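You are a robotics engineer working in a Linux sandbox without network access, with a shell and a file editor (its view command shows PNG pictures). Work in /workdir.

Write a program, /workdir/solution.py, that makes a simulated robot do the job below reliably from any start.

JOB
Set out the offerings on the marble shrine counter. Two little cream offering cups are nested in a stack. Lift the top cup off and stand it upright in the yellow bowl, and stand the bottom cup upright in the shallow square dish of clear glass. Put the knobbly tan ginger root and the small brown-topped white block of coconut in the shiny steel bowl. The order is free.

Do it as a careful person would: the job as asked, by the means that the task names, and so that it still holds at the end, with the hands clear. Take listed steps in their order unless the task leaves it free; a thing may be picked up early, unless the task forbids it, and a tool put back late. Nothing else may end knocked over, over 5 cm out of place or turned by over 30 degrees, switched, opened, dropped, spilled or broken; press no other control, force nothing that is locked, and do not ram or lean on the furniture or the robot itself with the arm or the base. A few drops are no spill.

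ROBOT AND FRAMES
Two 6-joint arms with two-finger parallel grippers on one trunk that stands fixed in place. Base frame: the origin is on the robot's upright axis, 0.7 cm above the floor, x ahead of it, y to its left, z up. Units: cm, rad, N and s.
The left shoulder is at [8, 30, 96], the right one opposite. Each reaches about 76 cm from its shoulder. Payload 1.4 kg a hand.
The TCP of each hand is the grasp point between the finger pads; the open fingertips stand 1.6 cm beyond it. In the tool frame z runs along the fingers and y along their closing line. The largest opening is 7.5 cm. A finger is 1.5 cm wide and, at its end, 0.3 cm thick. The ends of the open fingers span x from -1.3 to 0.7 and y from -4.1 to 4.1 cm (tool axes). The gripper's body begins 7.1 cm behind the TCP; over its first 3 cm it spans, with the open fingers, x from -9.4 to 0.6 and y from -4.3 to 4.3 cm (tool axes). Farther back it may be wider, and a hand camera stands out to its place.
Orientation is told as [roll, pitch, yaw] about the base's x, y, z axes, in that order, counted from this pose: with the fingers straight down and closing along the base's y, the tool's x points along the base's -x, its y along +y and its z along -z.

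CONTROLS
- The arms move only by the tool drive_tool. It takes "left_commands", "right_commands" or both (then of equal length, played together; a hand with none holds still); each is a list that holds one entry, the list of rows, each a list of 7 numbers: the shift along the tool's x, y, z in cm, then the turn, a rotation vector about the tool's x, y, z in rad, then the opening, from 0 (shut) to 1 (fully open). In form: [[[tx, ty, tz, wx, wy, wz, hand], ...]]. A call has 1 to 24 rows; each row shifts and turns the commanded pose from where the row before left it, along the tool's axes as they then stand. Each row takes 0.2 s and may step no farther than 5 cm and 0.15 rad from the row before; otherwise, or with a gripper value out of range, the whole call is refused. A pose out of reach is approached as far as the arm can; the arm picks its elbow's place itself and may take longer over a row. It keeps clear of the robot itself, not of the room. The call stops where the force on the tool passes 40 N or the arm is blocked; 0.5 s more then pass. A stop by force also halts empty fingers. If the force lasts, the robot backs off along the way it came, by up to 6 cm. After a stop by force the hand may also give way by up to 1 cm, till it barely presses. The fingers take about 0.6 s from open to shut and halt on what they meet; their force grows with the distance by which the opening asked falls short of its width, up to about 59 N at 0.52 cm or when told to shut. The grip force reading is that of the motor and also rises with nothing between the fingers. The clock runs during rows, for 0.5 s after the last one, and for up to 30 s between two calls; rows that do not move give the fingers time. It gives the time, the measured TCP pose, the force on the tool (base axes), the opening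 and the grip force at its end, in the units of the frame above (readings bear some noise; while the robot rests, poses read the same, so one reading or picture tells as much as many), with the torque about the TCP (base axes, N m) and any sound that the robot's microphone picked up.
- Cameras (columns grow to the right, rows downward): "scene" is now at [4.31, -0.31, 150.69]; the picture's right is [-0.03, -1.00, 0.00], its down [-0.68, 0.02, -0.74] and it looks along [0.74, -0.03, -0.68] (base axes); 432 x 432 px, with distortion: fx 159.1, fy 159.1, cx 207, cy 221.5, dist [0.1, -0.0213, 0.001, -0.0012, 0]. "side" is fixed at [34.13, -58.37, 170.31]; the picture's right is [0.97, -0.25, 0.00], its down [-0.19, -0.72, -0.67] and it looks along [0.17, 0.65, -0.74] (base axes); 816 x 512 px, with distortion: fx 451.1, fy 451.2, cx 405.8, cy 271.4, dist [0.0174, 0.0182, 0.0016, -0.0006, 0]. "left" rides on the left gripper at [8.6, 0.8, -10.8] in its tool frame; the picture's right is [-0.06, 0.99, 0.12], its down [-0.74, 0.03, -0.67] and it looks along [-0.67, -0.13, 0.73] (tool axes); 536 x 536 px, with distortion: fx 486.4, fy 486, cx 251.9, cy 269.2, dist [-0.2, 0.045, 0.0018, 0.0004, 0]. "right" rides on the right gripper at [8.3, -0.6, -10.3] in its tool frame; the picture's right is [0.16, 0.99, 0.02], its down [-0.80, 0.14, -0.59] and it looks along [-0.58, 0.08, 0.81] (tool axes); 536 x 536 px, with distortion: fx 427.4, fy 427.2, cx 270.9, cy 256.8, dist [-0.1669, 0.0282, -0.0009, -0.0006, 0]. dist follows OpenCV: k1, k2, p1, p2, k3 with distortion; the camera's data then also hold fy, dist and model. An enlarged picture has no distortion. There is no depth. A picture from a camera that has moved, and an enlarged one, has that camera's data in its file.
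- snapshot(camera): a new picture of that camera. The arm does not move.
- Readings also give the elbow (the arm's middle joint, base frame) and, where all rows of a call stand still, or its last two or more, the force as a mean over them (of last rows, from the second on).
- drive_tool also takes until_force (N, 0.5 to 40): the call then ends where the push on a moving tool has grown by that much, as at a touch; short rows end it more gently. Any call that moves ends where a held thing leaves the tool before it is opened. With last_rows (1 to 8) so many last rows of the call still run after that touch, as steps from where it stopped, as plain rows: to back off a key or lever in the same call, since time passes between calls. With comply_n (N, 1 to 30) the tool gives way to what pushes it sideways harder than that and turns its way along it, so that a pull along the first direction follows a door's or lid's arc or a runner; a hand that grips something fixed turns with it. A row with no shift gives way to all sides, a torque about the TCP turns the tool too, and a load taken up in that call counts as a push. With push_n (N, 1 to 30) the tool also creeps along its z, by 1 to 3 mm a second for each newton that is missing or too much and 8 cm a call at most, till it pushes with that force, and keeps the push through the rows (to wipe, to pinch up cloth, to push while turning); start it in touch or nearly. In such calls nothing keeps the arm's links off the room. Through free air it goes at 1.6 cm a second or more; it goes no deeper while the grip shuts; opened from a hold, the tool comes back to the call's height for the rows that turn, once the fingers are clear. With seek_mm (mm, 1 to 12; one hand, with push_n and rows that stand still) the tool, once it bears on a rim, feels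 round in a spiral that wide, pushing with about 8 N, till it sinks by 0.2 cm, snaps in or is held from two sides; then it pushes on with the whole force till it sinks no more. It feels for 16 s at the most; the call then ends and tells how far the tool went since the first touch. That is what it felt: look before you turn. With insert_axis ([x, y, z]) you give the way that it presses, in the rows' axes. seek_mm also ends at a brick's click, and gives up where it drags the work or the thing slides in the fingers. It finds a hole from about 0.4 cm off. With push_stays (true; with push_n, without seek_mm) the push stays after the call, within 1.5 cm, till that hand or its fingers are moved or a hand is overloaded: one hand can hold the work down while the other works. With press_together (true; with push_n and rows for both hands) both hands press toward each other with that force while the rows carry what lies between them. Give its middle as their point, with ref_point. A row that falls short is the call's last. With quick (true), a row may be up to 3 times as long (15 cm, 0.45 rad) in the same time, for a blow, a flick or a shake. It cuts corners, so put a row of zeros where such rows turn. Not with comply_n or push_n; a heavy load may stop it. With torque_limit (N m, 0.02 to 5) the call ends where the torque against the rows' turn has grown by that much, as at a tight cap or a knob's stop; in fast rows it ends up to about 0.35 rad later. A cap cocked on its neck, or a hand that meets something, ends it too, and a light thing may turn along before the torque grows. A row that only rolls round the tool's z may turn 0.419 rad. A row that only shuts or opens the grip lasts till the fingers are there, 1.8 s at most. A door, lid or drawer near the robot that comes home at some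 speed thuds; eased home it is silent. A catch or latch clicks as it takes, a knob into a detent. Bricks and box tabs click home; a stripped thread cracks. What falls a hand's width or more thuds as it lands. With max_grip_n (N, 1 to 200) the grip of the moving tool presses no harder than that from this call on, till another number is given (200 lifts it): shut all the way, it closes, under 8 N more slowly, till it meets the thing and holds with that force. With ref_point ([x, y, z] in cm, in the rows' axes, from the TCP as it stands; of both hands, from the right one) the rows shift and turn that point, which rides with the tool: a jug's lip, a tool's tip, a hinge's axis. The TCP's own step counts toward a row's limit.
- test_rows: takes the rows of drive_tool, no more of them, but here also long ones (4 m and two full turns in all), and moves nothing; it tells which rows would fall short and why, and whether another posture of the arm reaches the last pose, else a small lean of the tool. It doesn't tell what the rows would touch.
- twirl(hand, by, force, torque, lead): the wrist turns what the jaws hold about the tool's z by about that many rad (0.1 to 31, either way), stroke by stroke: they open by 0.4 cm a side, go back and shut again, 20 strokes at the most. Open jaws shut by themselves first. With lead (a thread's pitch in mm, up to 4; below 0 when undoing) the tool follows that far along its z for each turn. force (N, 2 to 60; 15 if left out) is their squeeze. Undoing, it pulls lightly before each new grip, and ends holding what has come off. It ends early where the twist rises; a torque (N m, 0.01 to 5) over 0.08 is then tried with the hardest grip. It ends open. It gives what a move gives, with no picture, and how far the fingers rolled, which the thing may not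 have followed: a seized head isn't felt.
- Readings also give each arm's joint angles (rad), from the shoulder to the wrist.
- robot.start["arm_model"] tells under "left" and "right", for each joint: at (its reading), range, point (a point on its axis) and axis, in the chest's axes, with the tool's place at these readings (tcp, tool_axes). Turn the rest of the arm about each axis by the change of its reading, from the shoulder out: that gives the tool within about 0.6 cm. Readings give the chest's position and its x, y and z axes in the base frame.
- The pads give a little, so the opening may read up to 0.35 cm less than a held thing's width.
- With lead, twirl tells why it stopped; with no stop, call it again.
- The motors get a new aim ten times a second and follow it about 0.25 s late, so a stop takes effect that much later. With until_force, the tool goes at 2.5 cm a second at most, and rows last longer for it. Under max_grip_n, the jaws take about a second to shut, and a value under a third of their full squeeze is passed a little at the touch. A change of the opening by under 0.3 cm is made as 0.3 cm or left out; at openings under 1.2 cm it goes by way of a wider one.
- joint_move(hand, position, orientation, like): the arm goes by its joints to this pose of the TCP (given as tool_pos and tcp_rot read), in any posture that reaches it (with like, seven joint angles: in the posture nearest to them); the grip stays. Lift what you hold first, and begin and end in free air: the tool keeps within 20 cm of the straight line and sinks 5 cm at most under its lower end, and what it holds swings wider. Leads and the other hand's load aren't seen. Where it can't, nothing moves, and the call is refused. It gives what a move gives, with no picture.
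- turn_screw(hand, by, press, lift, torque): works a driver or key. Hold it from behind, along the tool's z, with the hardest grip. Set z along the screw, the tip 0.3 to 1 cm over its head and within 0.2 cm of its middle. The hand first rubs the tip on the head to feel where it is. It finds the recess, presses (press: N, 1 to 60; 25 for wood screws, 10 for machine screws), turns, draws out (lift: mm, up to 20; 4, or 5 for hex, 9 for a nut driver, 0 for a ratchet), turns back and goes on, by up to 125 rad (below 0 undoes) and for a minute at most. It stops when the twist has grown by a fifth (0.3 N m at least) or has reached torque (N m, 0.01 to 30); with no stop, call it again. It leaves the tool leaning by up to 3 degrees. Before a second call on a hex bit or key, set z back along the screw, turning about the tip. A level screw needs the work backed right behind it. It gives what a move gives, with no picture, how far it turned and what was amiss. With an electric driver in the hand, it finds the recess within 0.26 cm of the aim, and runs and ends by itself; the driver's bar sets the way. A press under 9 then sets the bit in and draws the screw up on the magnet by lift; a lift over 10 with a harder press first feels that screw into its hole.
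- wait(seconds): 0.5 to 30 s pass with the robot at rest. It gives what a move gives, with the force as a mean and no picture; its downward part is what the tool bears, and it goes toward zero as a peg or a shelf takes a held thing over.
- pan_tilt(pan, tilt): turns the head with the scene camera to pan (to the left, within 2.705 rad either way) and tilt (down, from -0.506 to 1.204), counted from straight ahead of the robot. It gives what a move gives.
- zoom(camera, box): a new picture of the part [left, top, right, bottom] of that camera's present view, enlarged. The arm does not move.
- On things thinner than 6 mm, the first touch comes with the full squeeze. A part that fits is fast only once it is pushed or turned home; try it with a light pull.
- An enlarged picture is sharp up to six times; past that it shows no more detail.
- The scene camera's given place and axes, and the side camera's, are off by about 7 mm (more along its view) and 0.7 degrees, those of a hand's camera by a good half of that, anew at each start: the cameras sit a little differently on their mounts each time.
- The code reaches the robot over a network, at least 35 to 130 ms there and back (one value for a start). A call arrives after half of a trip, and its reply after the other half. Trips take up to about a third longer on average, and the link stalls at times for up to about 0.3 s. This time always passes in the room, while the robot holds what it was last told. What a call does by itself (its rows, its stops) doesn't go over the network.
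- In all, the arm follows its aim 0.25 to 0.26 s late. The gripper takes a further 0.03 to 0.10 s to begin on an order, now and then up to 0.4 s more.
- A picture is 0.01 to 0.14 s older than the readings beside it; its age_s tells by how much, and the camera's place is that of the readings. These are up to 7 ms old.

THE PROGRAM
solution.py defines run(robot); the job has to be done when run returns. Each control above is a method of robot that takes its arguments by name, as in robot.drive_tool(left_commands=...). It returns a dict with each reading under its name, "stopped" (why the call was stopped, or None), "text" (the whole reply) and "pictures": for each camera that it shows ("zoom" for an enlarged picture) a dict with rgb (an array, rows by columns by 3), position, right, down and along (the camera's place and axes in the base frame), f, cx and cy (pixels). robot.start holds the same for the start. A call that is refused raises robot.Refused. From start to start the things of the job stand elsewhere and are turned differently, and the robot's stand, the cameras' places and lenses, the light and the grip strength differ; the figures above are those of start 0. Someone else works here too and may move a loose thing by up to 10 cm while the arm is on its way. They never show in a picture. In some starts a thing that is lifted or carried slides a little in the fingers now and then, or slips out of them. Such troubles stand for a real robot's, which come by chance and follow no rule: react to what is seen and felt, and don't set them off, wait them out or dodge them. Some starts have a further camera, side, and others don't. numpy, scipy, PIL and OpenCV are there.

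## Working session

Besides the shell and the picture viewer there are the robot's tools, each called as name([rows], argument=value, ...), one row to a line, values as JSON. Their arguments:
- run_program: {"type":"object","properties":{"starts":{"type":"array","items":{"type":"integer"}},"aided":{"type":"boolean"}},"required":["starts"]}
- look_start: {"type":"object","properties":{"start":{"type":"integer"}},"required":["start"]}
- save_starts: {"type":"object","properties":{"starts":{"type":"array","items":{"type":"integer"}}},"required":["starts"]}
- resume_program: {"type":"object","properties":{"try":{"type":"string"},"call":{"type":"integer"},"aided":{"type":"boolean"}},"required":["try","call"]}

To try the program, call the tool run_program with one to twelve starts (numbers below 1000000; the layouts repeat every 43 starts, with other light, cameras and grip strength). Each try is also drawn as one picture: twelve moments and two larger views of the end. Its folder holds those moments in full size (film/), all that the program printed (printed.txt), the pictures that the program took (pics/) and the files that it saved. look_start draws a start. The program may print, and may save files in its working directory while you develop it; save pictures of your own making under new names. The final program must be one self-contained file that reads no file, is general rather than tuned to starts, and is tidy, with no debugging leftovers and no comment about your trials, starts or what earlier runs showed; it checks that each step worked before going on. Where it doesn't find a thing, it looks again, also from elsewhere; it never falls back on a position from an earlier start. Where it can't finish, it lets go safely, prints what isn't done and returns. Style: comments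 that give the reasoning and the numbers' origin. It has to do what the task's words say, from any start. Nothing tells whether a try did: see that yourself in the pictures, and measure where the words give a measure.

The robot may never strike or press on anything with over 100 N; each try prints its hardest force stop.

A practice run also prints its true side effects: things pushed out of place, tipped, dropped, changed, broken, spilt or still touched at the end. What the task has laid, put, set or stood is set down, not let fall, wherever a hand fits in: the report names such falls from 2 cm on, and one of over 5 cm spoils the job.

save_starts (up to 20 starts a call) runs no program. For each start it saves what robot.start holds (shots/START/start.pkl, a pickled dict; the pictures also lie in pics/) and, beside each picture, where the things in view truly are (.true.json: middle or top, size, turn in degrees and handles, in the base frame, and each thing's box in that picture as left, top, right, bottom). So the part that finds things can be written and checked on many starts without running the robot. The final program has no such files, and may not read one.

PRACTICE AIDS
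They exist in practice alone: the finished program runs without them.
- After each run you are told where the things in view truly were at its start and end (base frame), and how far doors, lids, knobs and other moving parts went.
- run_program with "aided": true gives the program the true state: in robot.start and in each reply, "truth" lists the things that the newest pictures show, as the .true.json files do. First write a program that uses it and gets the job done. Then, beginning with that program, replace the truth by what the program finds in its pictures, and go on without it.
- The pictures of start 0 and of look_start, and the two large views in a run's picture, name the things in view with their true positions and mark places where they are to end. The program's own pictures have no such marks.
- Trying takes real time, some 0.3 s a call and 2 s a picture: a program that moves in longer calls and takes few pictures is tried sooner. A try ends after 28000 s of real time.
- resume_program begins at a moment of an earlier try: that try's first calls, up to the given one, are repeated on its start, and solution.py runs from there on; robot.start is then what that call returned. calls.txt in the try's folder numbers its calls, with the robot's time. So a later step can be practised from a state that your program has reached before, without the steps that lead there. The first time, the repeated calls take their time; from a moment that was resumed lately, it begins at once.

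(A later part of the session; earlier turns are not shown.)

```bash
cd /workdir/runs && for s in 194 237 188; do echo == $s; awk '/transfer left ginger/{p=1} /transfer left coconut/{p=0} p' 069_start$s/log.txt | grep -v glance | cut -c1-170 | grep -v "confirm\|survey"; done; cat ../dev/parts/50_plan.py
```

```text
== 194
124  156.1 transfer left ginger reach 54 7.57 grasp 0.65 yaw 10 tilt 36 3.00 2.1s
124  156.1 transfer right ginger reach 73 none 0.0s
124  156.1 transfer left ginger reach 53 7.55 grasp 0.63 yaw 10 tilt 36 3.00 2.0s
124  156.1 transfer left ginger reach 54 2.06 grasp 0.65 yaw 10 tilt 42 3.00 0.3s
126  172.4   look l reg [ 0.42  1.04 -0.31] [ 3.08 -1.56 -0.24]
127  172.4 transfer left ginger reach 54 6.86 grasp 0.66 yaw 10 tilt 36 3.00 2.2s
129  177.7   look l reg [ 0.38  1.08 -0.44] [ 3.13 -1.59 -0.32]
132  181.3   settle [-0.05 -0.07 -0.1 ] trim [ 1 -4  6 -9 10  2] F [3.0, -1.1, 2.4]
133  181.3   look l reg [ 0.38  1.1  -0.53] [ 3.08 -1.59 -0.33]
134  184.0   grip 0.00 -> 2.64 27.20
136  185.9   look l reg [ 0.24  1.17 -0.6 ] [ 3.52 -1.58 -0.5 ] held [0.09 0.   1.1 ] lean 0 0.86
136  185.9   landing 7.22 yaw -14 tilt 63 fall 1.00 total 3.10 0.1s
138  188.7   look l reg [ 0.37  1.54 -0.64] [ 3.83 -1.33 -0.68] held [0.24 0.3  1.3 ] lean 9 0.53
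140  191.6   look l NOREG [ 0.37  1.54 -0.58] [ 3.83 -1.33 -0.68] held [0.24 0.3  1.3 ] lean 30 0.53
140  191.6   landing 6.55 yaw -14 tilt 66 fall 0.80 total 2.95 0.1s
143  194.9   settle [ 0.03 -0.03  0.06] trim [ -1 -28  19 -24   4  -2] F [0.2, 0.3, -1.2]
146  197.7   settle [-0.06  0.12  0.27] trim [  1 -15  15 -20   0   2] F [6.1, -1.5, 1.2]
159  210.8   truth |cup0 70.0,-14.3 y170 t0 |yell 69.1,-14.5 y91 t0 |cup1 64.7,-32.5 y153 t0 |glas 64.4,-32.4 y-95 t0 |ging 76.1,10.4 y177 t71 |stee 76.2,12.3 y-112 t0 |c
== 237
110  130.6 transfer left ginger reach 53 7.63 grasp 0.66 yaw 8 tilt 38 3.00 2.2s
110  130.6 transfer right ginger reach 71 none 0.0s
110  130.6 transfer left ginger reach 52 7.40 grasp 0.70 yaw 8 tilt 30 3.00 1.9s
110  130.6 transfer left ginger reach 53 1.85 grasp 0.67 yaw 8 tilt 42 3.00 0.3s
112  151.6   look l reg [-0.55 -0.42  0.92] [ 2.62 -1.16 -0.32]
113  151.6 transfer left ginger reach 53 6.43 grasp 0.78 yaw 8 tilt 34 3.00 2.0s
115  156.6   look l reg [-0.61 -0.37  0.8 ] [ 2.82 -1.21 -0.4 ]
119  160.8   settle [-0.01 -0.04  0.02] trim [ 1 -8  1 -2  3  4] F [4.0, -2.2, 0.9]
120  160.8   look l reg [-0.51 -0.38  0.81] [ 2.78 -1.31 -0.4 ]
121  163.4   grip 0.00 -> 2.64 25.70
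123  165.1   look l reg [-0.68 -0.24  0.64] [ 3.18 -1.24 -0.63] held [0.32 0.   1.37] lean 1 0.88
123  165.1   landing 6.03 yaw -15 tilt 66 fall 0.80 total 2.98 0.1s
125  167.9   look l reg [-0.55 -0.01  0.64] [ 3.13 -0.9  -0.73] held [0.32 0.   1.37] lean 11 0.88
127  171.0   look l NOREG [-0.55 -0.01  0.7 ] [ 3.13 -0.9  -0.73] held [0.32 0.   1.37] lean 31 0.88
127  171.0   landing 6.32 yaw -15 tilt 66 fall 0.80 total 2.98 0.1s
129  173.6   settle [ 0.05 -0.04 -0.05] trim [ -1  13 -16   0   0   0] F [8.6, -1.6, 1.4]
132  176.1   settle [-0.15 -0.04 -0.02] trim [ -1 -21  10 -17   0  -1] F [-7.5, 1.3, -3.4]
145  189.1   truth |cup0 69.4,-14.7 y170 t0 |yell 69.3,-14.7 y91 t0 |cup1 64.3,-32.4 y152 t0 |glas 64.4,-32.4 y-95 t0 |ging 77.0,11.5 y150 t0 |stee 76.2,12.3 y-111 t0 |co
== 188
105  141.6 transfer left ginger reach 50 9.36 grasp 2.41 yaw -85 tilt 48 3.00 5.3s
105  141.6 transfer right ginger reach 65 none 0.2s
105  141.6 transfer left ginger reach 50 10.00 grasp 3.10 yaw 65 tilt 48 3.00 4.7s
105  141.6 transfer left ginger reach 50 3.33 grasp 2.41 yaw -85 tilt 48 3.00 0.5s
107  171.9   look l reg [-0.36 -0.24  0.04] [ 1.08 -1.77 -0.91]
108  171.9 transfer left ginger reach 50 9.84 grasp 2.72 yaw -85 tilt 48 3.00 4.7s
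110  179.7   look l reg [-0.42 -0.04  0.05] [ 0.84 -1.56 -1.1 ]
115  185.5   settle [-0.1   0.11  0.09] trim [-3 -6  8 -1 -2  2] F [-14.1, 0.4, -3.3]
116  185.5   look l reg [-0.16 -0.12  0.09] [ 1.66 -1.91 -0.39]
117  188.5   grip 0.00 -> 2.67 29.20
119  190.1   look l reg [-0.34 -0.33  0.01] [ 1.23 -1.6  -0.75] held [0.04 0.11 0.89] lean 4 0.72
119  190.1   landing 7.56 yaw -17 tilt 63 fall 1.40 total 3.11 0.1s
121  195.4   look l reg [-0.53 -0.05  0.01] [ 0.72 -2.05 -1.25] held [0.09 0.11 0.86] lean 4 1.00
123  198.6   look l NOREG [-0.53 -0.05  0.08] [ 0.72 -2.05 -1.25] held [-0.03  0.08  0.85] lean 18 0.58
123  198.6   landing 8.95 yaw -17 tilt 63 fall 0.00 total 3.54 0.1s
126  201.9   settle [-0.04  0.08 -0.91] trim [ -1 -14   8 -19   6   1] F [16.0, -4.5, 1.7]
129  205.0   settle [-0.09 -0.02 -0.18] trim [ -1 -16  16 -17   3  -2] F [6.2, -2.5, 1.3]
142  219.0   truth |cup0 59.8,-21.5 y163 t0 |yell 59.3,-21.7 y-94 t0 |cup1 55.9,-42.0 y148 t0 |glas 55.6,-41.8 y64 t0 |ging 74.4,11.0 y126 t0 |stee 75.4,10.9 y-39 t0 |coc
# ------------------------------------------------------------------ planning

# Poses are ranked by costs, scaled so that 1 is as bad as letting a cup go 2 mm above its stand.
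FLATTEST = 71 * DEGREE  # tilted farther from straight down, a hand at a low thing sees no marble
Grasp = namedtuple("Grasp", "cost position axes opening width held")
Landing = namedtuple("Landing", "cost position axes fall spot above")  # above: where the load clears the rim


def grips(thing):
    """Ways to pinch a thing: (point, its height over the fingertips, closing angle or None, width, cost)."""
    if thing.kind == "stack":
        # 1.2 cm of the top cup stand out, and the fingertips must stay above the lower rim.
        return [(thing.at_height(4.8), 0.95, None, CUP_WIDTH, 0.0)]
    if thing.kind == "cup" and thing.axes[2, 2] < -0.5:  # on its head: by its waist or, in a bowl, by its foot
        return [(thing.middle, 0.7, None, 4.3, 0.0), (thing.at_height(0.5), 0.7, None, 3.4, 3.0)]
    if thing.kind == "cup" and not thing.upright:  # by foot and mouth, which serves only to move it nearer
        return [(thing.middle + 0.5 * UP, 0.4, bearing(thing.axes[:, 2]), 3.5, 30.0)]
    if thing.kind == "cup":
        # The deeper the pinch, the farther the cup can slide in it before it is lost; so a shallow one is
        # taken only where the hand wouldn't otherwise reach, or would have to let go a centimetre higher.
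        return [(thing.at_height(3.6), depth, None, CUP_WIDTH, cost)
                for depth, cost in ((2.9, 0.0), (2.3, 1.5), (1.7, 6.0), (0.85, 7.5))]
    along = bearing(thing.axes[:, int(abs(thing.axes[2, 0]) > 0.5)])  # its longest level axis
    if thing.kind == "coconut":
        return [(thing.middle, 0.45, closing, np.ptp(thing.surface @ heading(closing)), cost)
                for closing, cost in ((along + np.pi / 2, 0.0), (along, 0.2))]
    # The ginger: across its waist, or else by its ends, which leaves the fingers little room in the bowl.
    return [(thing.middle, 0.75, along + np.pi / 2, 3.0, 0.0), (thing.middle, 0.75, along, 5.9, 2.0)]


def pinches(thing, way):
    """Families of tool poses that pinch a thing: (tilts to it, positions, axes, width, opening, costs)."""
    if thing.kind == "cup" and not thing.upright and thing.axes[2, 2] > -0.5:
        # On its side: across its rim or its waist, from any side that is free, with the pads' tips.
        tilts, sides = combinations(np.arange(-20, 131, 5) * DEGREE, np.arange(0, 360, 4) * DEGREE)
        axes = thing.axes @ orientation(sides, tilts)
        slants = slant(axes[..., 2])
        costs = np.where(slants < FLATTEST, 3 * (slants - 30 * DEGREE) ** 2, np.inf)
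        for height, width, play, cost in ((3.6, CUP_WIDTH, 1.8, 0), (3.6, CUP_WIDTH, 1.0, 2), (1.4, 4.0, 1.4, 3)):
            yield tilts, thing.at_height(height) - axes @ (-0.25, 0, 0.9), axes, width, width + play, cost + costs
    for point, depth, closing, width, cost in grips(thing):
        tilts, yaws = combinations(np.arange(14 * DEGREE, FLATTEST, 2 * DEGREE), way + np.arange(-80, 81, 4) * DEGREE)
        # How far the pads have to turn the thing's ends as they shut, cm.
        askew = 0 * yaws if closing is None else np.abs((yaws - closing) % np.pi - np.pi / 2) * width
        axes = orientation(yaws, tilts)
        # The point goes in the middle of the stretch that the pads have at its height.
        ahead = np.clip(depth / np.tan(2 * tilts), -0.4, 0.6)
        positions = point - depth * UP - ahead[:, None] * heading(yaws) - axes @ CORNER
        costs = np.where(askew < 1.6, cost + (askew / 0.7) ** 2 + (tilts - 40 * DEGREE) ** 2, np.inf)
        yield tilts, positions, axes, width, min(width + (1.8 if closing is None else 2.8), FULL_OPENING), costs


def attitudes(held, way, in_vessel):
    """Tool axes in which an arm that points this way may let go of a load, and what each costs."""
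    if held.kind in FOODS:
        yaws, tilts = combinations(np.radians(np.arange(-45, 46, 15)), np.radians(np.r_[18:48:6, 48:79:3]))
        return orientation(way + yaws, tilts), (tilts - 45 * DEGREE) ** 2
    upright = np.arctan2(-held.axes[0, 2], -held.axes[2, 2])  # the hand's tilt at which the cup is upright
    leans = np.arange(-9, 10, 3) if in_vessel else np.arange(-27, 28, 9)
    yaws, tilts = combinations(np.radians(np.arange(-45, 46, 15)), upright + np.radians(leans))
    axes = orientation(way + yaws, tilts)
    if not in_vessel:
        yaws, tilts, rolls = np.radians(combinations((-30, 0, 30), range(20, 61, 10), range(-100, 101, 20)))
        axes = np.vstack([axes, orientation(way + yaws, tilts) @ turn(rolls[:, None] * UP)])
    # By its shape, a cup rocks back onto its foot from up to 39 degrees, and falls onto its side from up
    # to 128. A fallen cup that can't be stood up at one go is laid down crosswise to the arm, for from
    # there a quarter roll of the wrist does it.
    mouths = axes @ held.axes[:, 2]
    leans, asides = slant(-mouths) / DEGREE, np.abs(bearing(mouths @ turn(way * UP))) / DEGREE
    costs = np.where(leans < 39, (leans / 7) ** 2, 25 + ((leans - 75) / 15) ** 2 + ((asides - 80) / 20) ** 2)
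    costs += (np.maximum(slant(axes[..., 2]) - FLATTEST, 0) / 0.15) ** 2
    foot_free = abs(held.axes[1, 2]) < 0.5
    steady = foot_free & (leans < 28) | (leans > 65) & (leans < 120)
    return axes[steady], costs[steady]


def lifted(thing):
    """What comes along when this thing is pinched and lifted."""
    return Thing("cup", thing.at_height(1.2), thing.axes, thing.scale) if thing.kind == "stack" else thing


class Planner:
    """Chooses poses and ways for one arm among the things that it must not touch."""

    def __init__(self, arm, counter, obstacles):
        self.arm, self.counter, self.obstacles = arm, counter, obstacles

    def clearance(self, joints, width, load=None):
        """Least gap to the surroundings: of the fingers (with their load), and of the rest."""
        centres, radii = self.arm.balls(joints, width)
        if load:
            positions, axes = self.arm.pose_at(joints)
            centres = np.concatenate([centres, positions[:, None] + load.surface @ axes.transpose(0, 2, 1)], 1)
            radii = np.r_[radii, np.zeros(len(load.surface))]
        gaps = self.counter.distance(centres)
        for thing in self.obstacles:
            near = ((centres[..., :2] - thing.place[:2]) ** 2).sum(-1) < (thing.shape.radius + 8) ** 2
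            gaps[near] = np.minimum(gaps[near], thing.distance(centres[near]))
        gaps -= radii
        return gaps[:, radii == 0].min(1), gaps[:, radii > 0].min(1)

    def strain(self, positions, axes, width):
        """A cost for standing at these poses: infinite out of reach or in touch, small where at ease.

        At ease, gaps are some three times the doubt of a place, the wrist is straight and the elbow bent.
        """
        cost = np.full(len(positions), np.inf)
        able = self.arm.reaches(positions, axes)
        if able.any():
            joints = self.arm.joints(positions[able], axes[able])
            fingers, rest = self.clearance(joints, width)
            ease = (np.maximum(1.2 - rest, 0) ** 2 + 3 * np.maximum(0.8 - fingers, 0) ** 2
                    + 0.4 * joints[:, 4] ** 2 + 8 * np.maximum(LOWEST[2] + 0.4 - joints[:, 2], 0) ** 2)
            cost[able] = np.where(np.minimum(fingers, rest) > 0.15, ease, np.inf)
        return cost

    def grasps(self, thing):
        """The best grasp for each way of pinching and each tilt, cheapest first."""
        found = []
        for tilts, positions, axes, width, opening, costs in pinches(thing, bearing(thing.place - self.arm.base)):
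            sight_lines = np.linspace(positions + axes @ self.arm.lens, thing.middle, 9)[:-2]
            sight_gaps = np.min([other.distance(sight_lines) for other in self.obstacles], (0, 1))
            costs = costs + self.strain(positions, axes, opening) + (1.5 - sight_gaps).clip(0, 1.5)
            for tilt in np.unique(tilts[np.isfinite(costs)]):
                i = np.argmin(np.where(tilts == tilt, costs, np.inf))
                held = lifted(thing).seen_from(positions[i], axes[i])
                found.append(Grasp(costs[i], positions[i], axes[i], opening, width, held))
        return sorted(found, key=lambda grasp: grasp.cost)

    def landing(self, held, width, spots, spot_costs):
        """The best pose to let go of a load over one of these spots; its cost is infinite if there is none."""
        axes, costs = attitudes(held, bearing(spots.mean(0) - self.arm.base), spots[0, 2] > self.counter.z + 0.1)
        how, which = combinations(np.arange(len(axes)), np.arange(len(spots)))
        axes = axes[how]
        positions = spots[which] - axes @ held.middle
        points = positions[:, None] + held.surface @ axes.transpose(0, 2, 1)
        floor, rim = np.full(points.shape[:2], self.counter.z), self.counter.z + 1
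        for thing in self.obstacles:
            if length(spots - thing.place).min() < 8:
                floor, rim = np.maximum(floor, thing.top_under(points)), max(rim, thing.surface[:, 2].max())
        aboves = positions + (rim + 1.5 - points[..., 2].min(1))[:, None] * UP
        positions[:, 2] += (floor - points[..., 2]).max(1)
        slides = (positions + axes @ held.middle - spots[which])[:, 2] - held.shape.height / 2
        # A food that is laid on a bowl's slope only slides down it, which is gentler than a free fall.
        per_slide, per_fall = (5.0, 5.0) if held.kind == "cup" else (1.6, 2.0)
        costs = costs[how] + spot_costs[which] + per_slide * slides
        best = Landing(np.inf, None, None, None, None, None)
        for fall in np.arange(0, 4.5, 0.2):  # where the hand doesn't fit in it stops short, by under 5 cm
            # The last two of those 5 cm are kept for errors of sight and reach, if that can be done.
            dropped = costs + per_fall * fall + 4 * np.maximum(slides + fall - 3.0, 0) ** 2
            worth = np.flatnonzero((dropped < best.cost) & (slides + fall < 5.0))
            totals = dropped[worth] + self.strain(positions[worth] + fall * UP, axes[worth],
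                                                  opening_to_release(held, width))
            if len(worth) and totals.min() < best.cost:
                i = worth[np.argmin(totals)]
                best = Landing(totals.min(), positions[i] + fall * UP, axes[i], fall, spots[which[i]], aboves[i])
        return best

    def transfer(self, thing, spots, spot_costs):
        """The grasp that goes best with a landing on one of these spots: (cost, grasp)."""
        best = np.inf, None
        for grasp in self.grasps(thing):
            if grasp.cost + 0.3 > best[0]:  # no later one can be notably better
                break
            landing = self.landing(grasp.held, grasp.width, spots, spot_costs)
            if grasp.cost + landing.cost < best[0]:
                best = grasp.cost + landing.cost, grasp
        return best

    def go_to_see(self, position, axes, back):
        """Go for a look at `position` from about `back` cm before it, steeply enough to see much marble."""
        yaw, width = bearing(axes[:, 1]) - np.pi / 2, max(self.arm.opening, self.arm.width())
        tilt = np.clip(np.arctan2(axes[:, 2] @ heading(yaw), -axes[2, 2]), 14 * DEGREE, 42 * DEGREE)
        backs, rises = combinations(np.linspace(back, 0, 5), np.arange(0, 10.0, 1.5))
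        positions = position - backs[:, None] * heading(yaw) + rises[:, None] * UP
        joints = np.array([self.arm.nearest(p, orientation(yaw, tilt)) for p in positions])
        gaps = np.minimum(*self.clearance(joints, width, self.arm.held))
        costs = rises - backs + 20 * np.maximum((1.5 if self.arm.located else 3.0) - gaps, 0)
        if self.arm.held:  # if it slips, it is to land on the counter
            costs += 20 * np.maximum(self.counter.front + 6 - positions @ self.counter.inward, 0)
        self.go(joints[np.argmin(costs)])

    def route(self, goal, width):
        """Joint waypoints to the goal: the shortest way, up and back as need be, that keeps clear."""
        arm, ends = self.arm, np.array([self.arm.aim, goal])
        end_places, end_axes = arm.pose_at(ends)
        end_gaps = np.minimum(*self.clearance(ends, width, arm.held))
        margin = 1.8 if arm.located else 3.0  # for sag and cut corners, and at first for the readings' error

        def leg_cost(start, end):
            joints = np.linspace(start, end, 2 + int(np.abs(end - start).max() / 0.04))
            places = arm.pose_at(joints)[0]
            # Near its ends, a way need be no clearer than they are.
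            wanted = np.minimum(margin, (end_gaps + 0.2 * length(places[:, None] - end_places)).min(1) - 0.1)
            lack = np.maximum(wanted - np.minimum(*self.clearance(joints, width, arm.held)), 0).max()
            if arm.held:
                lack += 0.1 * np.maximum(self.counter.front + 4 - places @ self.counter.inward, 0).mean()
            return length(np.diff(places, axis=0)).sum() + 40 * lack

        offsets = list(itertools.product((0, 3, 6, 10, 15), (0, 6, 13, 22)))
        firsts, lasts = ([arm.nearest(place + rise * UP - back * heading(end[0]), axes) for rise, back in offsets
                          if length((place - arm.base) * LEVEL) - back > 20 or not back]
                         for end, place, axes in zip(ends, end_places, end_axes))
        firsts = [(leg_cost(ends[0], joints), arm.pose_at(joints)[0], joints) for joints in firsts]
        lasts = [(leg_cost(joints, ends[1]), arm.pose_at(joints)[0], joints) for joints in lasts]
        pairs = [(a[0] + b[0], length(a[1] - b[1]), a[2], b[2]) for a in firsts for b in lasts]
        best, way = np.inf, None
        for cost, span, first, last in sorted(pairs, key=lambda pair: pair[0] + pair[1]):
            if cost + span < best - 0.5:
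                cost += leg_cost(first, last)
                if cost < best:
                    best, way = cost, [first, last, goal]
        return way

    def go(self, goal):
        self.arm.follow(self.route(goal, max(self.arm.opening, self.arm.width())))
```

```bash
cd /workdir/dev && cat parts/00_head.py parts/10_picture.py parts/20_shapes.py
```

```text
"""Set out the offerings on the shrine counter.

The head camera finds the counter, and the things on it by fitting the outlines of simple solids.
The arms' readings are off by more than the pinch of a nested cup allows, so each hand finds its
true pose by matching the marble's veins in its own camera with those that the head saw. One thing
at a time is then pinched, carried and set down, with a look from the hand before each step. After
each move the head looks over the counter again, and what isn't seen in its vessel is fetched anew.

Lengths are in cm, angles in rad and places in the base frame, unless told otherwise.
"""
import contextlib
import copy
import functools
import itertools
from collections import namedtuple

import cv2
import numpy as np
from scipy import ndimage
from scipy.optimize import least_squares
from scipy.spatial.transform import Rotation

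UP = np.array([0.0, 0.0, 1.0])
LEVEL = np.array([1.0, 1.0, 0.0])
DEGREE = np.pi / 180

VESSELS = {"yellow": "yellow bowl", "steel": "steel bowl", "glass": "glass dish"}
BOWLS = ("yellow", "steel")
FOODS = ("ginger", "coconut")
# In the order of work: the ginger goes before the coconut, which fits into the room that is left.
HOMES = {"top cup": "yellow", "bottom cup": "glass", "ginger": "steel", "coconut": "steel"}
SLAB = 3.0  # thickness of the marble, cm
SPAN = 70.0  # the arms reach no farther than this along the counter, either way
SURROUND = 14.0  # the head looks this much farther, for a hand at a thing comes that near to its neighbours


class Setback(Exception):
    """A step didn't work; the job looks again and tries anew."""


def turn(vector):
    """Rotation matrix (or matrices) of a rotation vector."""
    return Rotation.from_rotvec(vector).as_matrix()


def turn_vector(matrix):
    return Rotation.from_matrix(matrix).as_rotvec()


def heading(angle):
    """Level unit vector(s) at this angle from the base's x."""
    return np.stack([np.cos(angle), np.sin(angle), np.zeros_like(angle)], -1)


def bearing(vector):
    return np.arctan2(vector[..., 1], vector[..., 0])


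def slant(direction):
    """Angle of unit vector(s) from straight down."""
    return np.arccos(np.clip(-direction[..., 2], -1, 1))


def length(vector):
    return np.linalg.norm(vector, axis=-1)


def unit(vector):
    return vector / np.maximum(length(vector), 1e-9)[..., None]


def combinations(*values):
    """Every combination of these values, as one flat array for each."""
    return [grid.ravel() for grid in np.meshgrid(*values, indexing="ij")]


def blur(image, sigma):
    return cv2.GaussianBlur(image, (0, 0), sigma)


def grow(mask, pixels):
    """The mask widened by so many pixels."""
    return cv2.distanceTransform((~mask).astype(np.uint8), cv2.DIST_L2, 3) <= pixels


def peaks(image, count=5):
    """Rows and columns of the highest peaks of an image, down to half the highest."""
    tops = np.argwhere((image == ndimage.maximum_filter(image, 9)) & (image > max(0.5 * image.max(), 0.05)))
    return sorted(map(tuple, tops), key=lambda top: -image[top])[:count]


def sample(image, uv):
    """Bilinear values of an image at pixel places of any shape; 0 outside it."""
    flat = np.nan_to_num(uv).reshape(-1, uv.shape[-2], 2).clip(-9e3, 9e3).astype(np.float32)
    values = cv2.remap(image, flat, None, cv2.INTER_LINEAR)
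    return values.reshape(uv.shape[:-1] + image.shape[2:])


# ------------------------------------------------------------------ pictures

class Picture:
    """An image with its camera. `axes` holds right, down and along as columns."""

    def __init__(self, rgb, position, axes, focal, centre, dist=None):
        self.rgb = np.asarray(rgb, np.float32)
        self.position = np.array(position, float)
        self.axes = np.array(axes, float)
        self.focal = np.array(focal, float)
        self.centre = np.array(centre, float)
        self.dist = np.zeros(5) if dist is None else np.array(dist, float)
        self.valid = np.ones(self.rgb.shape[:2], bool)

    @classmethod
    def of(cls, data):
        axes = np.column_stack([data["right"], data["down"], data["along"]])
        return cls(data["rgb"], data["position"], axes, [data["f"], data.get("fy", data["f"])],
                   [data["cx"], data["cy"]], data.get("dist"))

    def moved(self, position, axes):
        """The picture with its camera carried from a frame's own axes to where that frame stands."""
        return Picture(self.rgb, position + axes @ self.position, axes @ self.axes,
                       self.focal, self.centre, self.dist)

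    def halved(self):
        rgb = cv2.resize(self.rgb, None, fx=0.5, fy=0.5, interpolation=cv2.INTER_AREA)
        return Picture(rgb, self.position, self.axes, self.focal / 2, self.centre / 2 - 0.25, self.dist)

    def pixels(self):
        """The column and the row of every pixel."""
        rows, columns = self.rgb.shape[:2]
        return np.stack(np.meshgrid(np.arange(columns), np.arange(rows)), -1).astype(float)

    def project(self, points):
        local = (points - self.position) @ self.axes
        depth = np.maximum(local[..., 2], 1e-3)
        x, y = local[..., 0] / depth, local[..., 1] / depth
        if self.dist.any():
            k1, k2, p1, p2, k3 = self.dist
            # The lens polynomial folds back far outside the image, so it is cut off there.
            r2 = np.minimum(x * x + y * y, 3.0)
            gain = 1 + r2 * (k1 + r2 * (k2 + r2 * k3))
            x, y = (x * gain + 2 * p1 * x * y + p2 * (r2 + 2 * x * x),
                    y * gain + 2 * p2 * x * y + p1 * (r2 + 2 * y * y))
        return np.stack([x, y], -1) * self.focal + self.centre

    def rays(self, uv):
        xy = (np.asarray(uv, float) - self.centre) / self.focal
        if self.dist.any():
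            xy = cv2.undistortPoints(xy.reshape(-1, 1, 2), np.eye(3), self.dist).reshape(xy.shape)
        return np.concatenate([xy, np.ones_like(xy[..., :1])], -1) @ self.axes.T

    def on_level(self, uv, z):
        """Where the rays through these pixels come down to the height z."""
        rays = self.rays(uv)
        return self.position + rays * (z - self.position[2]) / np.minimum(rays[..., 2:], -1e-3)


def top_view(pictures, middle, yaw, extent, scale):
    """Pictures from one place, redrawn as one that looks straight down.

    `yaw` is the heading of its upward direction; it spans `extent` cm about `middle`
    at `scale` pixels a cm. Level circles and squares keep their shape in it.
    """
    columns, rows = (int(e * scale) for e in extent)
    axes = np.column_stack([heading(yaw - np.pi / 2), -heading(yaw), -UP])
    local = (middle - pictures[0].position) @ axes
    view = Picture(np.zeros((rows, columns, 3)), pictures[0].position, axes, [local[2] * scale] * 2,
                   np.array([columns, rows]) / 2 - local[:2] * scale)
    points = view.on_level(view.pixels(), middle[2])
    total = np.full((rows, columns), 1e-6, np.float32)
    for picture in pictures:
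        uv = picture.project(points)
        border = np.minimum(uv, np.array(picture.rgb.shape[1::-1]) - 1 - uv).min(-1)
        weight = np.clip(border - 1, 0, 60).astype(np.float32) ** 2  # fade, so seams make no edges
        view.rgb += sample(picture.rgb, uv) * weight[..., None]
        view.valid &= sample(np.float32(~picture.valid), uv) == 0
        total += weight
    view.rgb /= total[..., None]
    view.valid &= total > 0.5
    return view


def hull_mask(picture, points):
    """The part of a picture that the convex hull of these points covers."""
    mask = np.zeros(picture.rgb.shape[:2], np.uint8)
    points = points[(points - picture.position) @ picture.axes[:, 2] > 0.5]
    if len(points) > 2:
        corners = picture.project(points).clip(-9e3, 9e3).round().astype(np.int32)
        cv2.fillConvexPoly(mask, cv2.convexHull(corners), 1)
    return mask > 0


def covered(picture, bodies):
    """The part of a picture that these things or arms cover."""
    mask = np.zeros(picture.rgb.shape[:2], bool)
    for body in bodies:
        mask |= body.mask(picture)
    return mask


def colours(rgb, marble):
    """Colour classes as masks. They are told against the marble, so a colour cast cancels.

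    The limits are logarithms of ratios, set in the gaps between the things' colours: -0.75 is half
    the marble's brightness, and the marble's own veins stay within 0.2 of its balance of red and blue.
    """
    tint = np.log((blur(rgb, 1.2) + 3) / (np.median(rgb[marble], 0) + 3))
    red, green, blue = np.moveaxis(tint, -1, 0)
    dark = green < -0.75
    yellow = green - blue > np.maximum(0.45, 2.2 * (red - green))
    warm = (red - blue > 0.2) & (red - green > 0.06) & ~yellow
    brown = warm & (2 * (red - 2 * green + blue) - green > 0.47)  # redder and darker than tan
    return {"dark": dark & (red - blue < 0.25), "yellow": yellow, "warm": warm, "brown": brown,
            "tan": warm & ~brown, "plain": (np.abs(red - blue) < 0.3) & ~dark}


# -------------------------------------------------------------------- shapes

class Shape:
    """A round or square body, told by (radius, height) pairs in cm.

    wall: the outside, from foot to rim. hollow: the inside, from the axis out to the rim.
    rings: level edges seen all round from above. arcs: level edges seen on the near side only.
    spine: how much farther the body reaches along its x than its radius says.
    """

    def __init__(self, wall, hollow=(), rings=(), arcs=(), spine=0.0, square=False):
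        self.wall = np.array(wall, float)
        self.radius, self.height = self.wall[:, 0].max(), self.wall[-1, 1]
        self.top = np.array([*(hollow or [(0, self.height)]), (self.radius, self.height)], float)
        self.floor = self.top[0, 1]
        self.rings, self.arcs, self.spine, self.square = list(rings), list(arcs), spine, square

    def ring(self, radius, height, count=44):
        """Points on a level ring, and its outward normals there."""
        out = heading((np.arange(count) + 0.499) * 2 * np.pi / count)
        points = out / np.abs(out).max(1, keepdims=True) if self.square else out
        return points * (radius + self.spine, radius, 0) + height * UP, np.trunc(points) if self.square else out

    def surface(self):
        return np.vstack([self.ring(radius, height, 20)[0] for radius, height in self.wall])

    def depths(self):
        """Signed distance from the body by height (from -5 cm on) and radius, in half millimetres."""
        solid = np.zeros((1000, 400), np.uint8)
        section = np.vstack([(0, 0), self.wall, self.top[::-1]]) + (0, 5)
        cv2.fillPoly(solid, [np.round(section * 20).astype(np.int32)], 1)
        outside, inside = (cv2.distanceTransform(part, cv2.DIST_L2, 5) for part in (1 - solid, solid))
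        return (outside - inside) / 20

    def radii(self, points):
        """The radius of the ring that each point lies on."""
        x, y = np.maximum(np.abs(points[..., 0]) - self.spine, 0), np.abs(points[..., 1])
        return np.maximum(x, y) if self.square else np.sqrt(x * x + y * y)

    def outline(self, eyes):
        """Points, tangents and visibility of the edges seen from these eyes, in the body's frame."""
        flare = (self.wall[1, 0] - self.wall[0, 0]) / (self.wall[1, 1] - self.wall[0, 1])
        parts = []
        for radius, height in self.rings + self.arcs:
            edge, out = self.ring(radius, height)
            seen = ((eyes[:, None] - edge) * (out - flare * UP)).sum(-1) > 0
            if (radius, height) in self.rings:
                seen |= eyes[:, 2:] > height
            elif height < 0.2:  # the foot of a thing that has fallen over
                seen |= eyes[:, 2:] < 0
            parts.append((np.broadcast_to(edge, seen.shape + (3,)),
                          np.broadcast_to(np.cross(UP, out), seen.shape + (3,)), seen))
        if not self.square:
            parts += self.flanks(eyes)
        return [np.concatenate(column, 1) for column in zip(*parts)]

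    def flanks(self, eyes):
        """The two lines on a round wall along which the sight lines graze it."""
        heights = np.linspace(0.08, 0.92, 12) * self.height
        radii = np.interp(heights, self.wall[:, 1], self.wall[:, 0])
        flares = (np.interp(heights + 0.01, self.wall[:, 1], self.wall[:, 0]) - radii) / 0.01
        cosine = (radii + flares * (eyes[:, 2:] - heights)) / length(eyes[:, None, :2])
        parts = []
        for sign in (1, -1):
            out = heading(bearing(eyes)[:, None] + sign * np.arccos(cosine.clip(-1, 1)))
            parts.append((out * radii[:, None] + heights[:, None] * UP, out * flares[:, None] + UP,
                          np.abs(cosine) < 1))
        return parts


class Lumpy(Shape):
    """A body whose outline is that of a few overlapping ellipsoids, given as (centre, radii)."""

    def __init__(self, lumps, wall, spine):
        super().__init__(wall, spine=spine)
        self.lumps = np.array(lumps, float)
        ball = unit(np.column_stack(combinations(*[(-1.0, 0, 1)] * 3)))
        self.surface = np.vstack([centre + radii * ball for centre, radii in self.lumps])

    def outline(self, eyes):
        parts = []
        for index, (centre, radii) in enumerate(self.lumps):
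            sight = (eyes - centre) / radii  # so scaled, the lump is a ball of radius 1
            share = 1 / length(sight)[:, None, None]
            first = unit(np.cross(sight, UP + 0.01))[:, None]
            second = np.cross(unit(sight)[:, None], first)
            angles = np.arange(0, 2 * np.pi, 0.6 / radii.sum())[:, None]
            circle = np.cos(angles) * first + np.sin(angles) * second
            limb = centre + radii * (share ** 2 * sight[:, None] + np.sqrt(1 - share ** 2) * circle)
            seen = np.ones(limb.shape[:2], bool)
            for other, size in np.delete(self.lumps, index, 0):
                seen &= length(np.cross((limb - other) / size, unit((limb - eyes[:, None]) / size))) > 1
            parts.append((limb, (np.cos(angles) * second - np.sin(angles) * first) * radii, seen))
        return [np.concatenate(column, 1) for column in zip(*parts)]


# The things' usual sizes, as measured from their outlines in enlarged pictures. Their true sizes
# differ by some percent, so each is scaled to its picture. The two ornaments are only kept clear of.
SHAPES = {
    "cup": Shape([(1.41, 0), (2.4, 3.62)], rings=[(2.28, 3.6)], arcs=[(1.41, 0)]),
    "stack": Shape([(1.41, 0), (2.4, 3.62), (2.1, 3.63), (2.4, 4.82)],
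                   rings=[(2.28, 4.8)], arcs=[(2.28, 3.62), (1.41, 0)]),
    "yellow": Shape([(3.42, 0), (5.98, 6.15)], hollow=[(0, 0.7), (2.8, 0.7), (5.3, 6.15)],
                    rings=[(5.93, 6.13)], arcs=[(3.35, 0)]),
    "steel": Shape([(3.4, 0), (4.65, 1.5), (6.1, 3.35), (6.45, 5.6)],
                   hollow=[(0, 0.7), (3.2, 0.7), (5.5, 3.4), (6.0, 5.6)], rings=[(6.5, 5.6)], arcs=[(3.4, 0.1)]),
    "glass": Shape([(6.0, 0), (6.0, 2.7)], hollow=[(0, 1.2), (4.6, 1.2), (4.7, 2.7)],
                   rings=[(5.92, 2.52), (4.65, 2.45), (5.95, 0.08)], square=True),
    "coconut": Shape([(1.42, 0), (1.42, 1.6)], rings=[(1.43, 1.5)], arcs=[(1.33, 1.15), (1.3, 0.15)],
                     spine=0.62, square=True),
    "ginger": Lumpy([[(0, 0, 1.1), (2.92, 1.23, 1.09)], [(1.09, 1.17, 0.8), (0.92, 0.92, 0.68)],
                     [(-1.43, -1.12, 0.73), (0.67, 0.67, 0.54)]], [(1.2, 0), (1.7, 0.9), (0.5, 2.2)], spine=1.3),
    "pagoda": Shape([(6.0, 0), (0.5, 40)]),
    "censer": Shape([(4.2, 0), (7.2, 4.5), (8.0, 9.1)]),
}

# How a thing may come to rest: turned from its usual stand about its x and y, in degrees.
# A cup lies on its cone's side; the ginger can stand on edge, propped on a knob.
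RESTS = {"cup": [(0, 0), (0, 75), (180, 0)], "coconut": [(0, 0), (90, 0), (0, 90), (180, 0)],
         "ginger": [(0, 0), (71, 0), (-71, 0), (116, 0), (-116, 0), (180, 0)]}

# Each kind's colour class, the share of its area that should have it, and the least outline score
# that counts from the head: midway between what the thing itself and what bare veins can give.
LOOKS = {"cup": ("plain", 0.3, 0.4), "stack": ("plain", 0.6, 0.37), "yellow": ("yellow", 0.6, 0.4),
         "steel": ("plain", 0.5, 0.38), "glass": ("plain", 0.6, 0.36), "coconut": ("brown", 0.3, 0.44),
         "ginger": ("tan", 0.5, 0.5)}


class Thing:
    """A shape whose foot is at `place`; `score` tells how well it matched its picture."""

    def __init__(self, kind, place, axes=np.eye(3), scale=1.0, score=0.0):
        self.kind, self.shape, self.score = kind, SHAPES[kind], score
        self.place, self.axes, self.scale = np.array(place, float), axes, scale
        self.middle = self.at_height(self.shape.height / 2)
        self.surface = self.outward(self.shape.surface)
        self.underside = np.array([*self.middle[:2], self.surface[:, 2].min()])
        self.upright = axes[2, 2] > 0.9  # within 26 degrees, from which a cup rocks back onto its foot

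    @classmethod
    def resting(cls, kind, spot, yaw, rest, scale=1.0):
        """A thing that rests on this spot in one of its RESTS."""
        thing = cls(kind, spot, turn(yaw * UP) @ turn(np.radians([*rest, 0])), scale)
        return thing.moved(spot - thing.underside)

    def outward(self, points):
        """Points of the shape's frame in the frame that the thing stands in."""
        return self.place + self.scale * points @ self.axes.T

    def inward(self, points):
        return (points - self.place) @ self.axes / self.scale

    def at_height(self, height):
        return self.outward(height * UP)

    def rim(self, radius=None):
        return self.outward(self.shape.ring(radius or self.shape.wall[-1, 0], self.shape.height)[0])

    def moved(self, position, axes=np.eye(3)):
        return Thing(self.kind, position + axes @ self.place, axes @ self.axes, self.scale, self.score)

    def levelled(self, z):
        """The thing as it comes to stand if it is let go over the height z."""
        upright = Rotation.align_vectors([UP], [self.axes[:, 2]])[0].as_matrix() @ self.axes
        return Thing(self.kind, [*self.middle[:2], z], upright, self.scale, self.score)

    def seen_from(self, position, axes):
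        return self.moved(-position @ axes, axes.T)

    def outline(self, eye):
        """Points and tangents of the edges that are seen from this eye."""
        points, tangents, visible = self.shape.outline(self.inward(eye)[None])
        return self.outward(points[visible]), tangents[visible] @ self.axes.T

    def mask(self, picture):
        return hull_mask(picture, self.surface)

    def distance(self, points):
        """Signed distance of points from the body; far points read too near, but still far."""
        local = self.inward(points)
        rows = (20 * local[..., 2] + 100.5).astype(int).clip(0, 999)
        columns = (20 * self.shape.radii(local) + 0.5).astype(int).clip(0, 399)
        return self.shape.depths[rows, columns] * self.scale

    def top_under(self, points):
        """Height of the upright body's upper surface under these points; its foot's beside it."""
        radii = self.shape.radii(self.inward(points))
        return self.place[2] + self.scale * np.interp(radii, *self.shape.top.T, right=0)


# ------------------------------------------------------------ outline fitting

def climb(score, start, spread, rounds=8, count=120):
    """Maximise score(vectors) near `start` by drawing samples about the best so far."""
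    random = np.random.default_rng(0)
    best, middle, spread = np.array(start, float), np.array(start, float), np.array(spread, float)
    for _ in range(rounds):
        tries = np.vstack([best, middle, middle + spread * random.standard_normal((count, len(best)))])
        scores = score(tries)
        order = np.argsort(-scores)[:8]
        best = tries[order[0]]
        middle = (best + tries[order[:4]].mean(0)) / 2
        spread = 0.35 * spread + 0.5 * np.sqrt(((tries[order] - middle) ** 2).mean(0))
    return best, float(scores[order[0]])


class Edges:
    """Which way the edges of a picture run, whatever their contrast.

    The field is the colour structure tensor over the edge energy near by, so that the faint rim
    of a cream cup on marble counts about as much as a strong edge, and veins average out to 0.
    """

    def __init__(self, picture, hidden, least=0.4):
        self.picture, self.hidden = picture, hidden
        self.least = least  # hidden stretches are excused, but this share of an outline always counts
        self.fields = {}

    def field(self, soft, hue_only=False):
        """The two tensor terms and whether a pixel is seen, blurred by `soft` pixels."""
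        key = soft, hue_only
        if key not in self.fields:
            self.fields[key] = blur(self.field(0, hue_only), soft) if soft else self.tensor(hue_only)
        return self.fields[key]

    def tensor(self, hue_only):
        sigma = 1.8 if hue_only else 1.0
        image = blur(np.log(self.picture.rgb + 20), sigma)  # the 20 keeps the grain of dark parts down
        if hue_only:
            image -= image.mean(-1, keepdims=True)
        gx, gy = (cv2.Sobel(image, -1, *order, scale=1 / 8) for order in ((1, 0), (0, 1)))
        energy = (gx * gx + gy * gy).sum(-1)
        grain = 2 * np.percentile(energy[self.picture.valid], 30) + 1e-9
        norm = energy / 2 + blur(energy, 3 * sigma) + grain
        field = np.dstack([(gx * gx - gy * gy).sum(-1), 2 * (gx * gy).sum(-1), norm]) / norm[..., None]
        return field * ~grow(self.hidden, 4)[..., None]

    def shows(self, thing, others=()):
        """Whether enough of the thing's place is in view, past these others, to tell that it is gone."""
        area = thing.mask(self.picture)
        return (area & ~self.hidden & ~covered(self.picture, others)).sum() > 0.7 * area.sum()

    def support(self, points, tangents, visible, soft=0.8, hue_only=False):
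        """Mean agreement (about 0 by chance, about 1 at best) of 3-D curves with the edges."""
        uv = self.picture.project(points)
        u, v = np.moveaxis(unit(self.picture.project(points + 0.01 * tangents) - uv), -1, 0)
        a, b, seen = np.moveaxis(sample(self.field(soft, hue_only), uv), -1, 0)
        agreement = ((a * (v * v - u * u) - 2 * b * u * v) * visible).sum(-1)
        return agreement / (np.maximum((seen * visible).sum(-1), self.least * visible.sum(-1)) + 1e-6)

    def fit(self, thing, shift=(0.3, 0.3, 0), twist=(0, 0, 0), size=0.0, soft=2.5):
        """The thing moved to match best. The numbers say how far it may be off, in cm, rad and share."""
        spread = np.array([*shift, *twist, size], float)
        # The ginger's dark rings would pass for its outline, but they have its hue.
        hue_only = thing.kind == "ginger"

        def changed(changes):
            turns = turn(changes[:, 3:6])
            places = thing.middle + changes[:, :3] + turns @ (thing.place - thing.middle)
            return places, turns @ thing.axes, thing.scale + changes[:, 6:]

        def scores(changes, softness):
            places, axes, scales = changed(changes)
            eyes = np.einsum("ni,nij->nj", self.picture.position - places, axes) / scales
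            points, tangents, visible = thing.shape.outline(eyes)
            frames = axes.transpose(0, 2, 1) * scales[..., None]
            stray = ((changes / np.maximum(spread, 1e-6)) ** 2).sum(1)  # weighted to break ties only
            return self.support(points @ frames + places[:, None], tangents @ frames, visible,
                                softness, hue_only) - 0.004 * stray

        # Blurred edges draw the outline in from afar; sharp ones then place it.
        count = 30 * np.count_nonzero(spread)
        change, _ = climb(lambda changes: scores(changes, soft), np.zeros(7), spread, count=count)
        change, score = climb(lambda changes: scores(changes, 1.0), change, 0.2 * spread, 6, count)
        places, axes, scales = changed(change[None])
        return Thing(thing.kind, places[0], axes[0], scales[0, 0], score)
```

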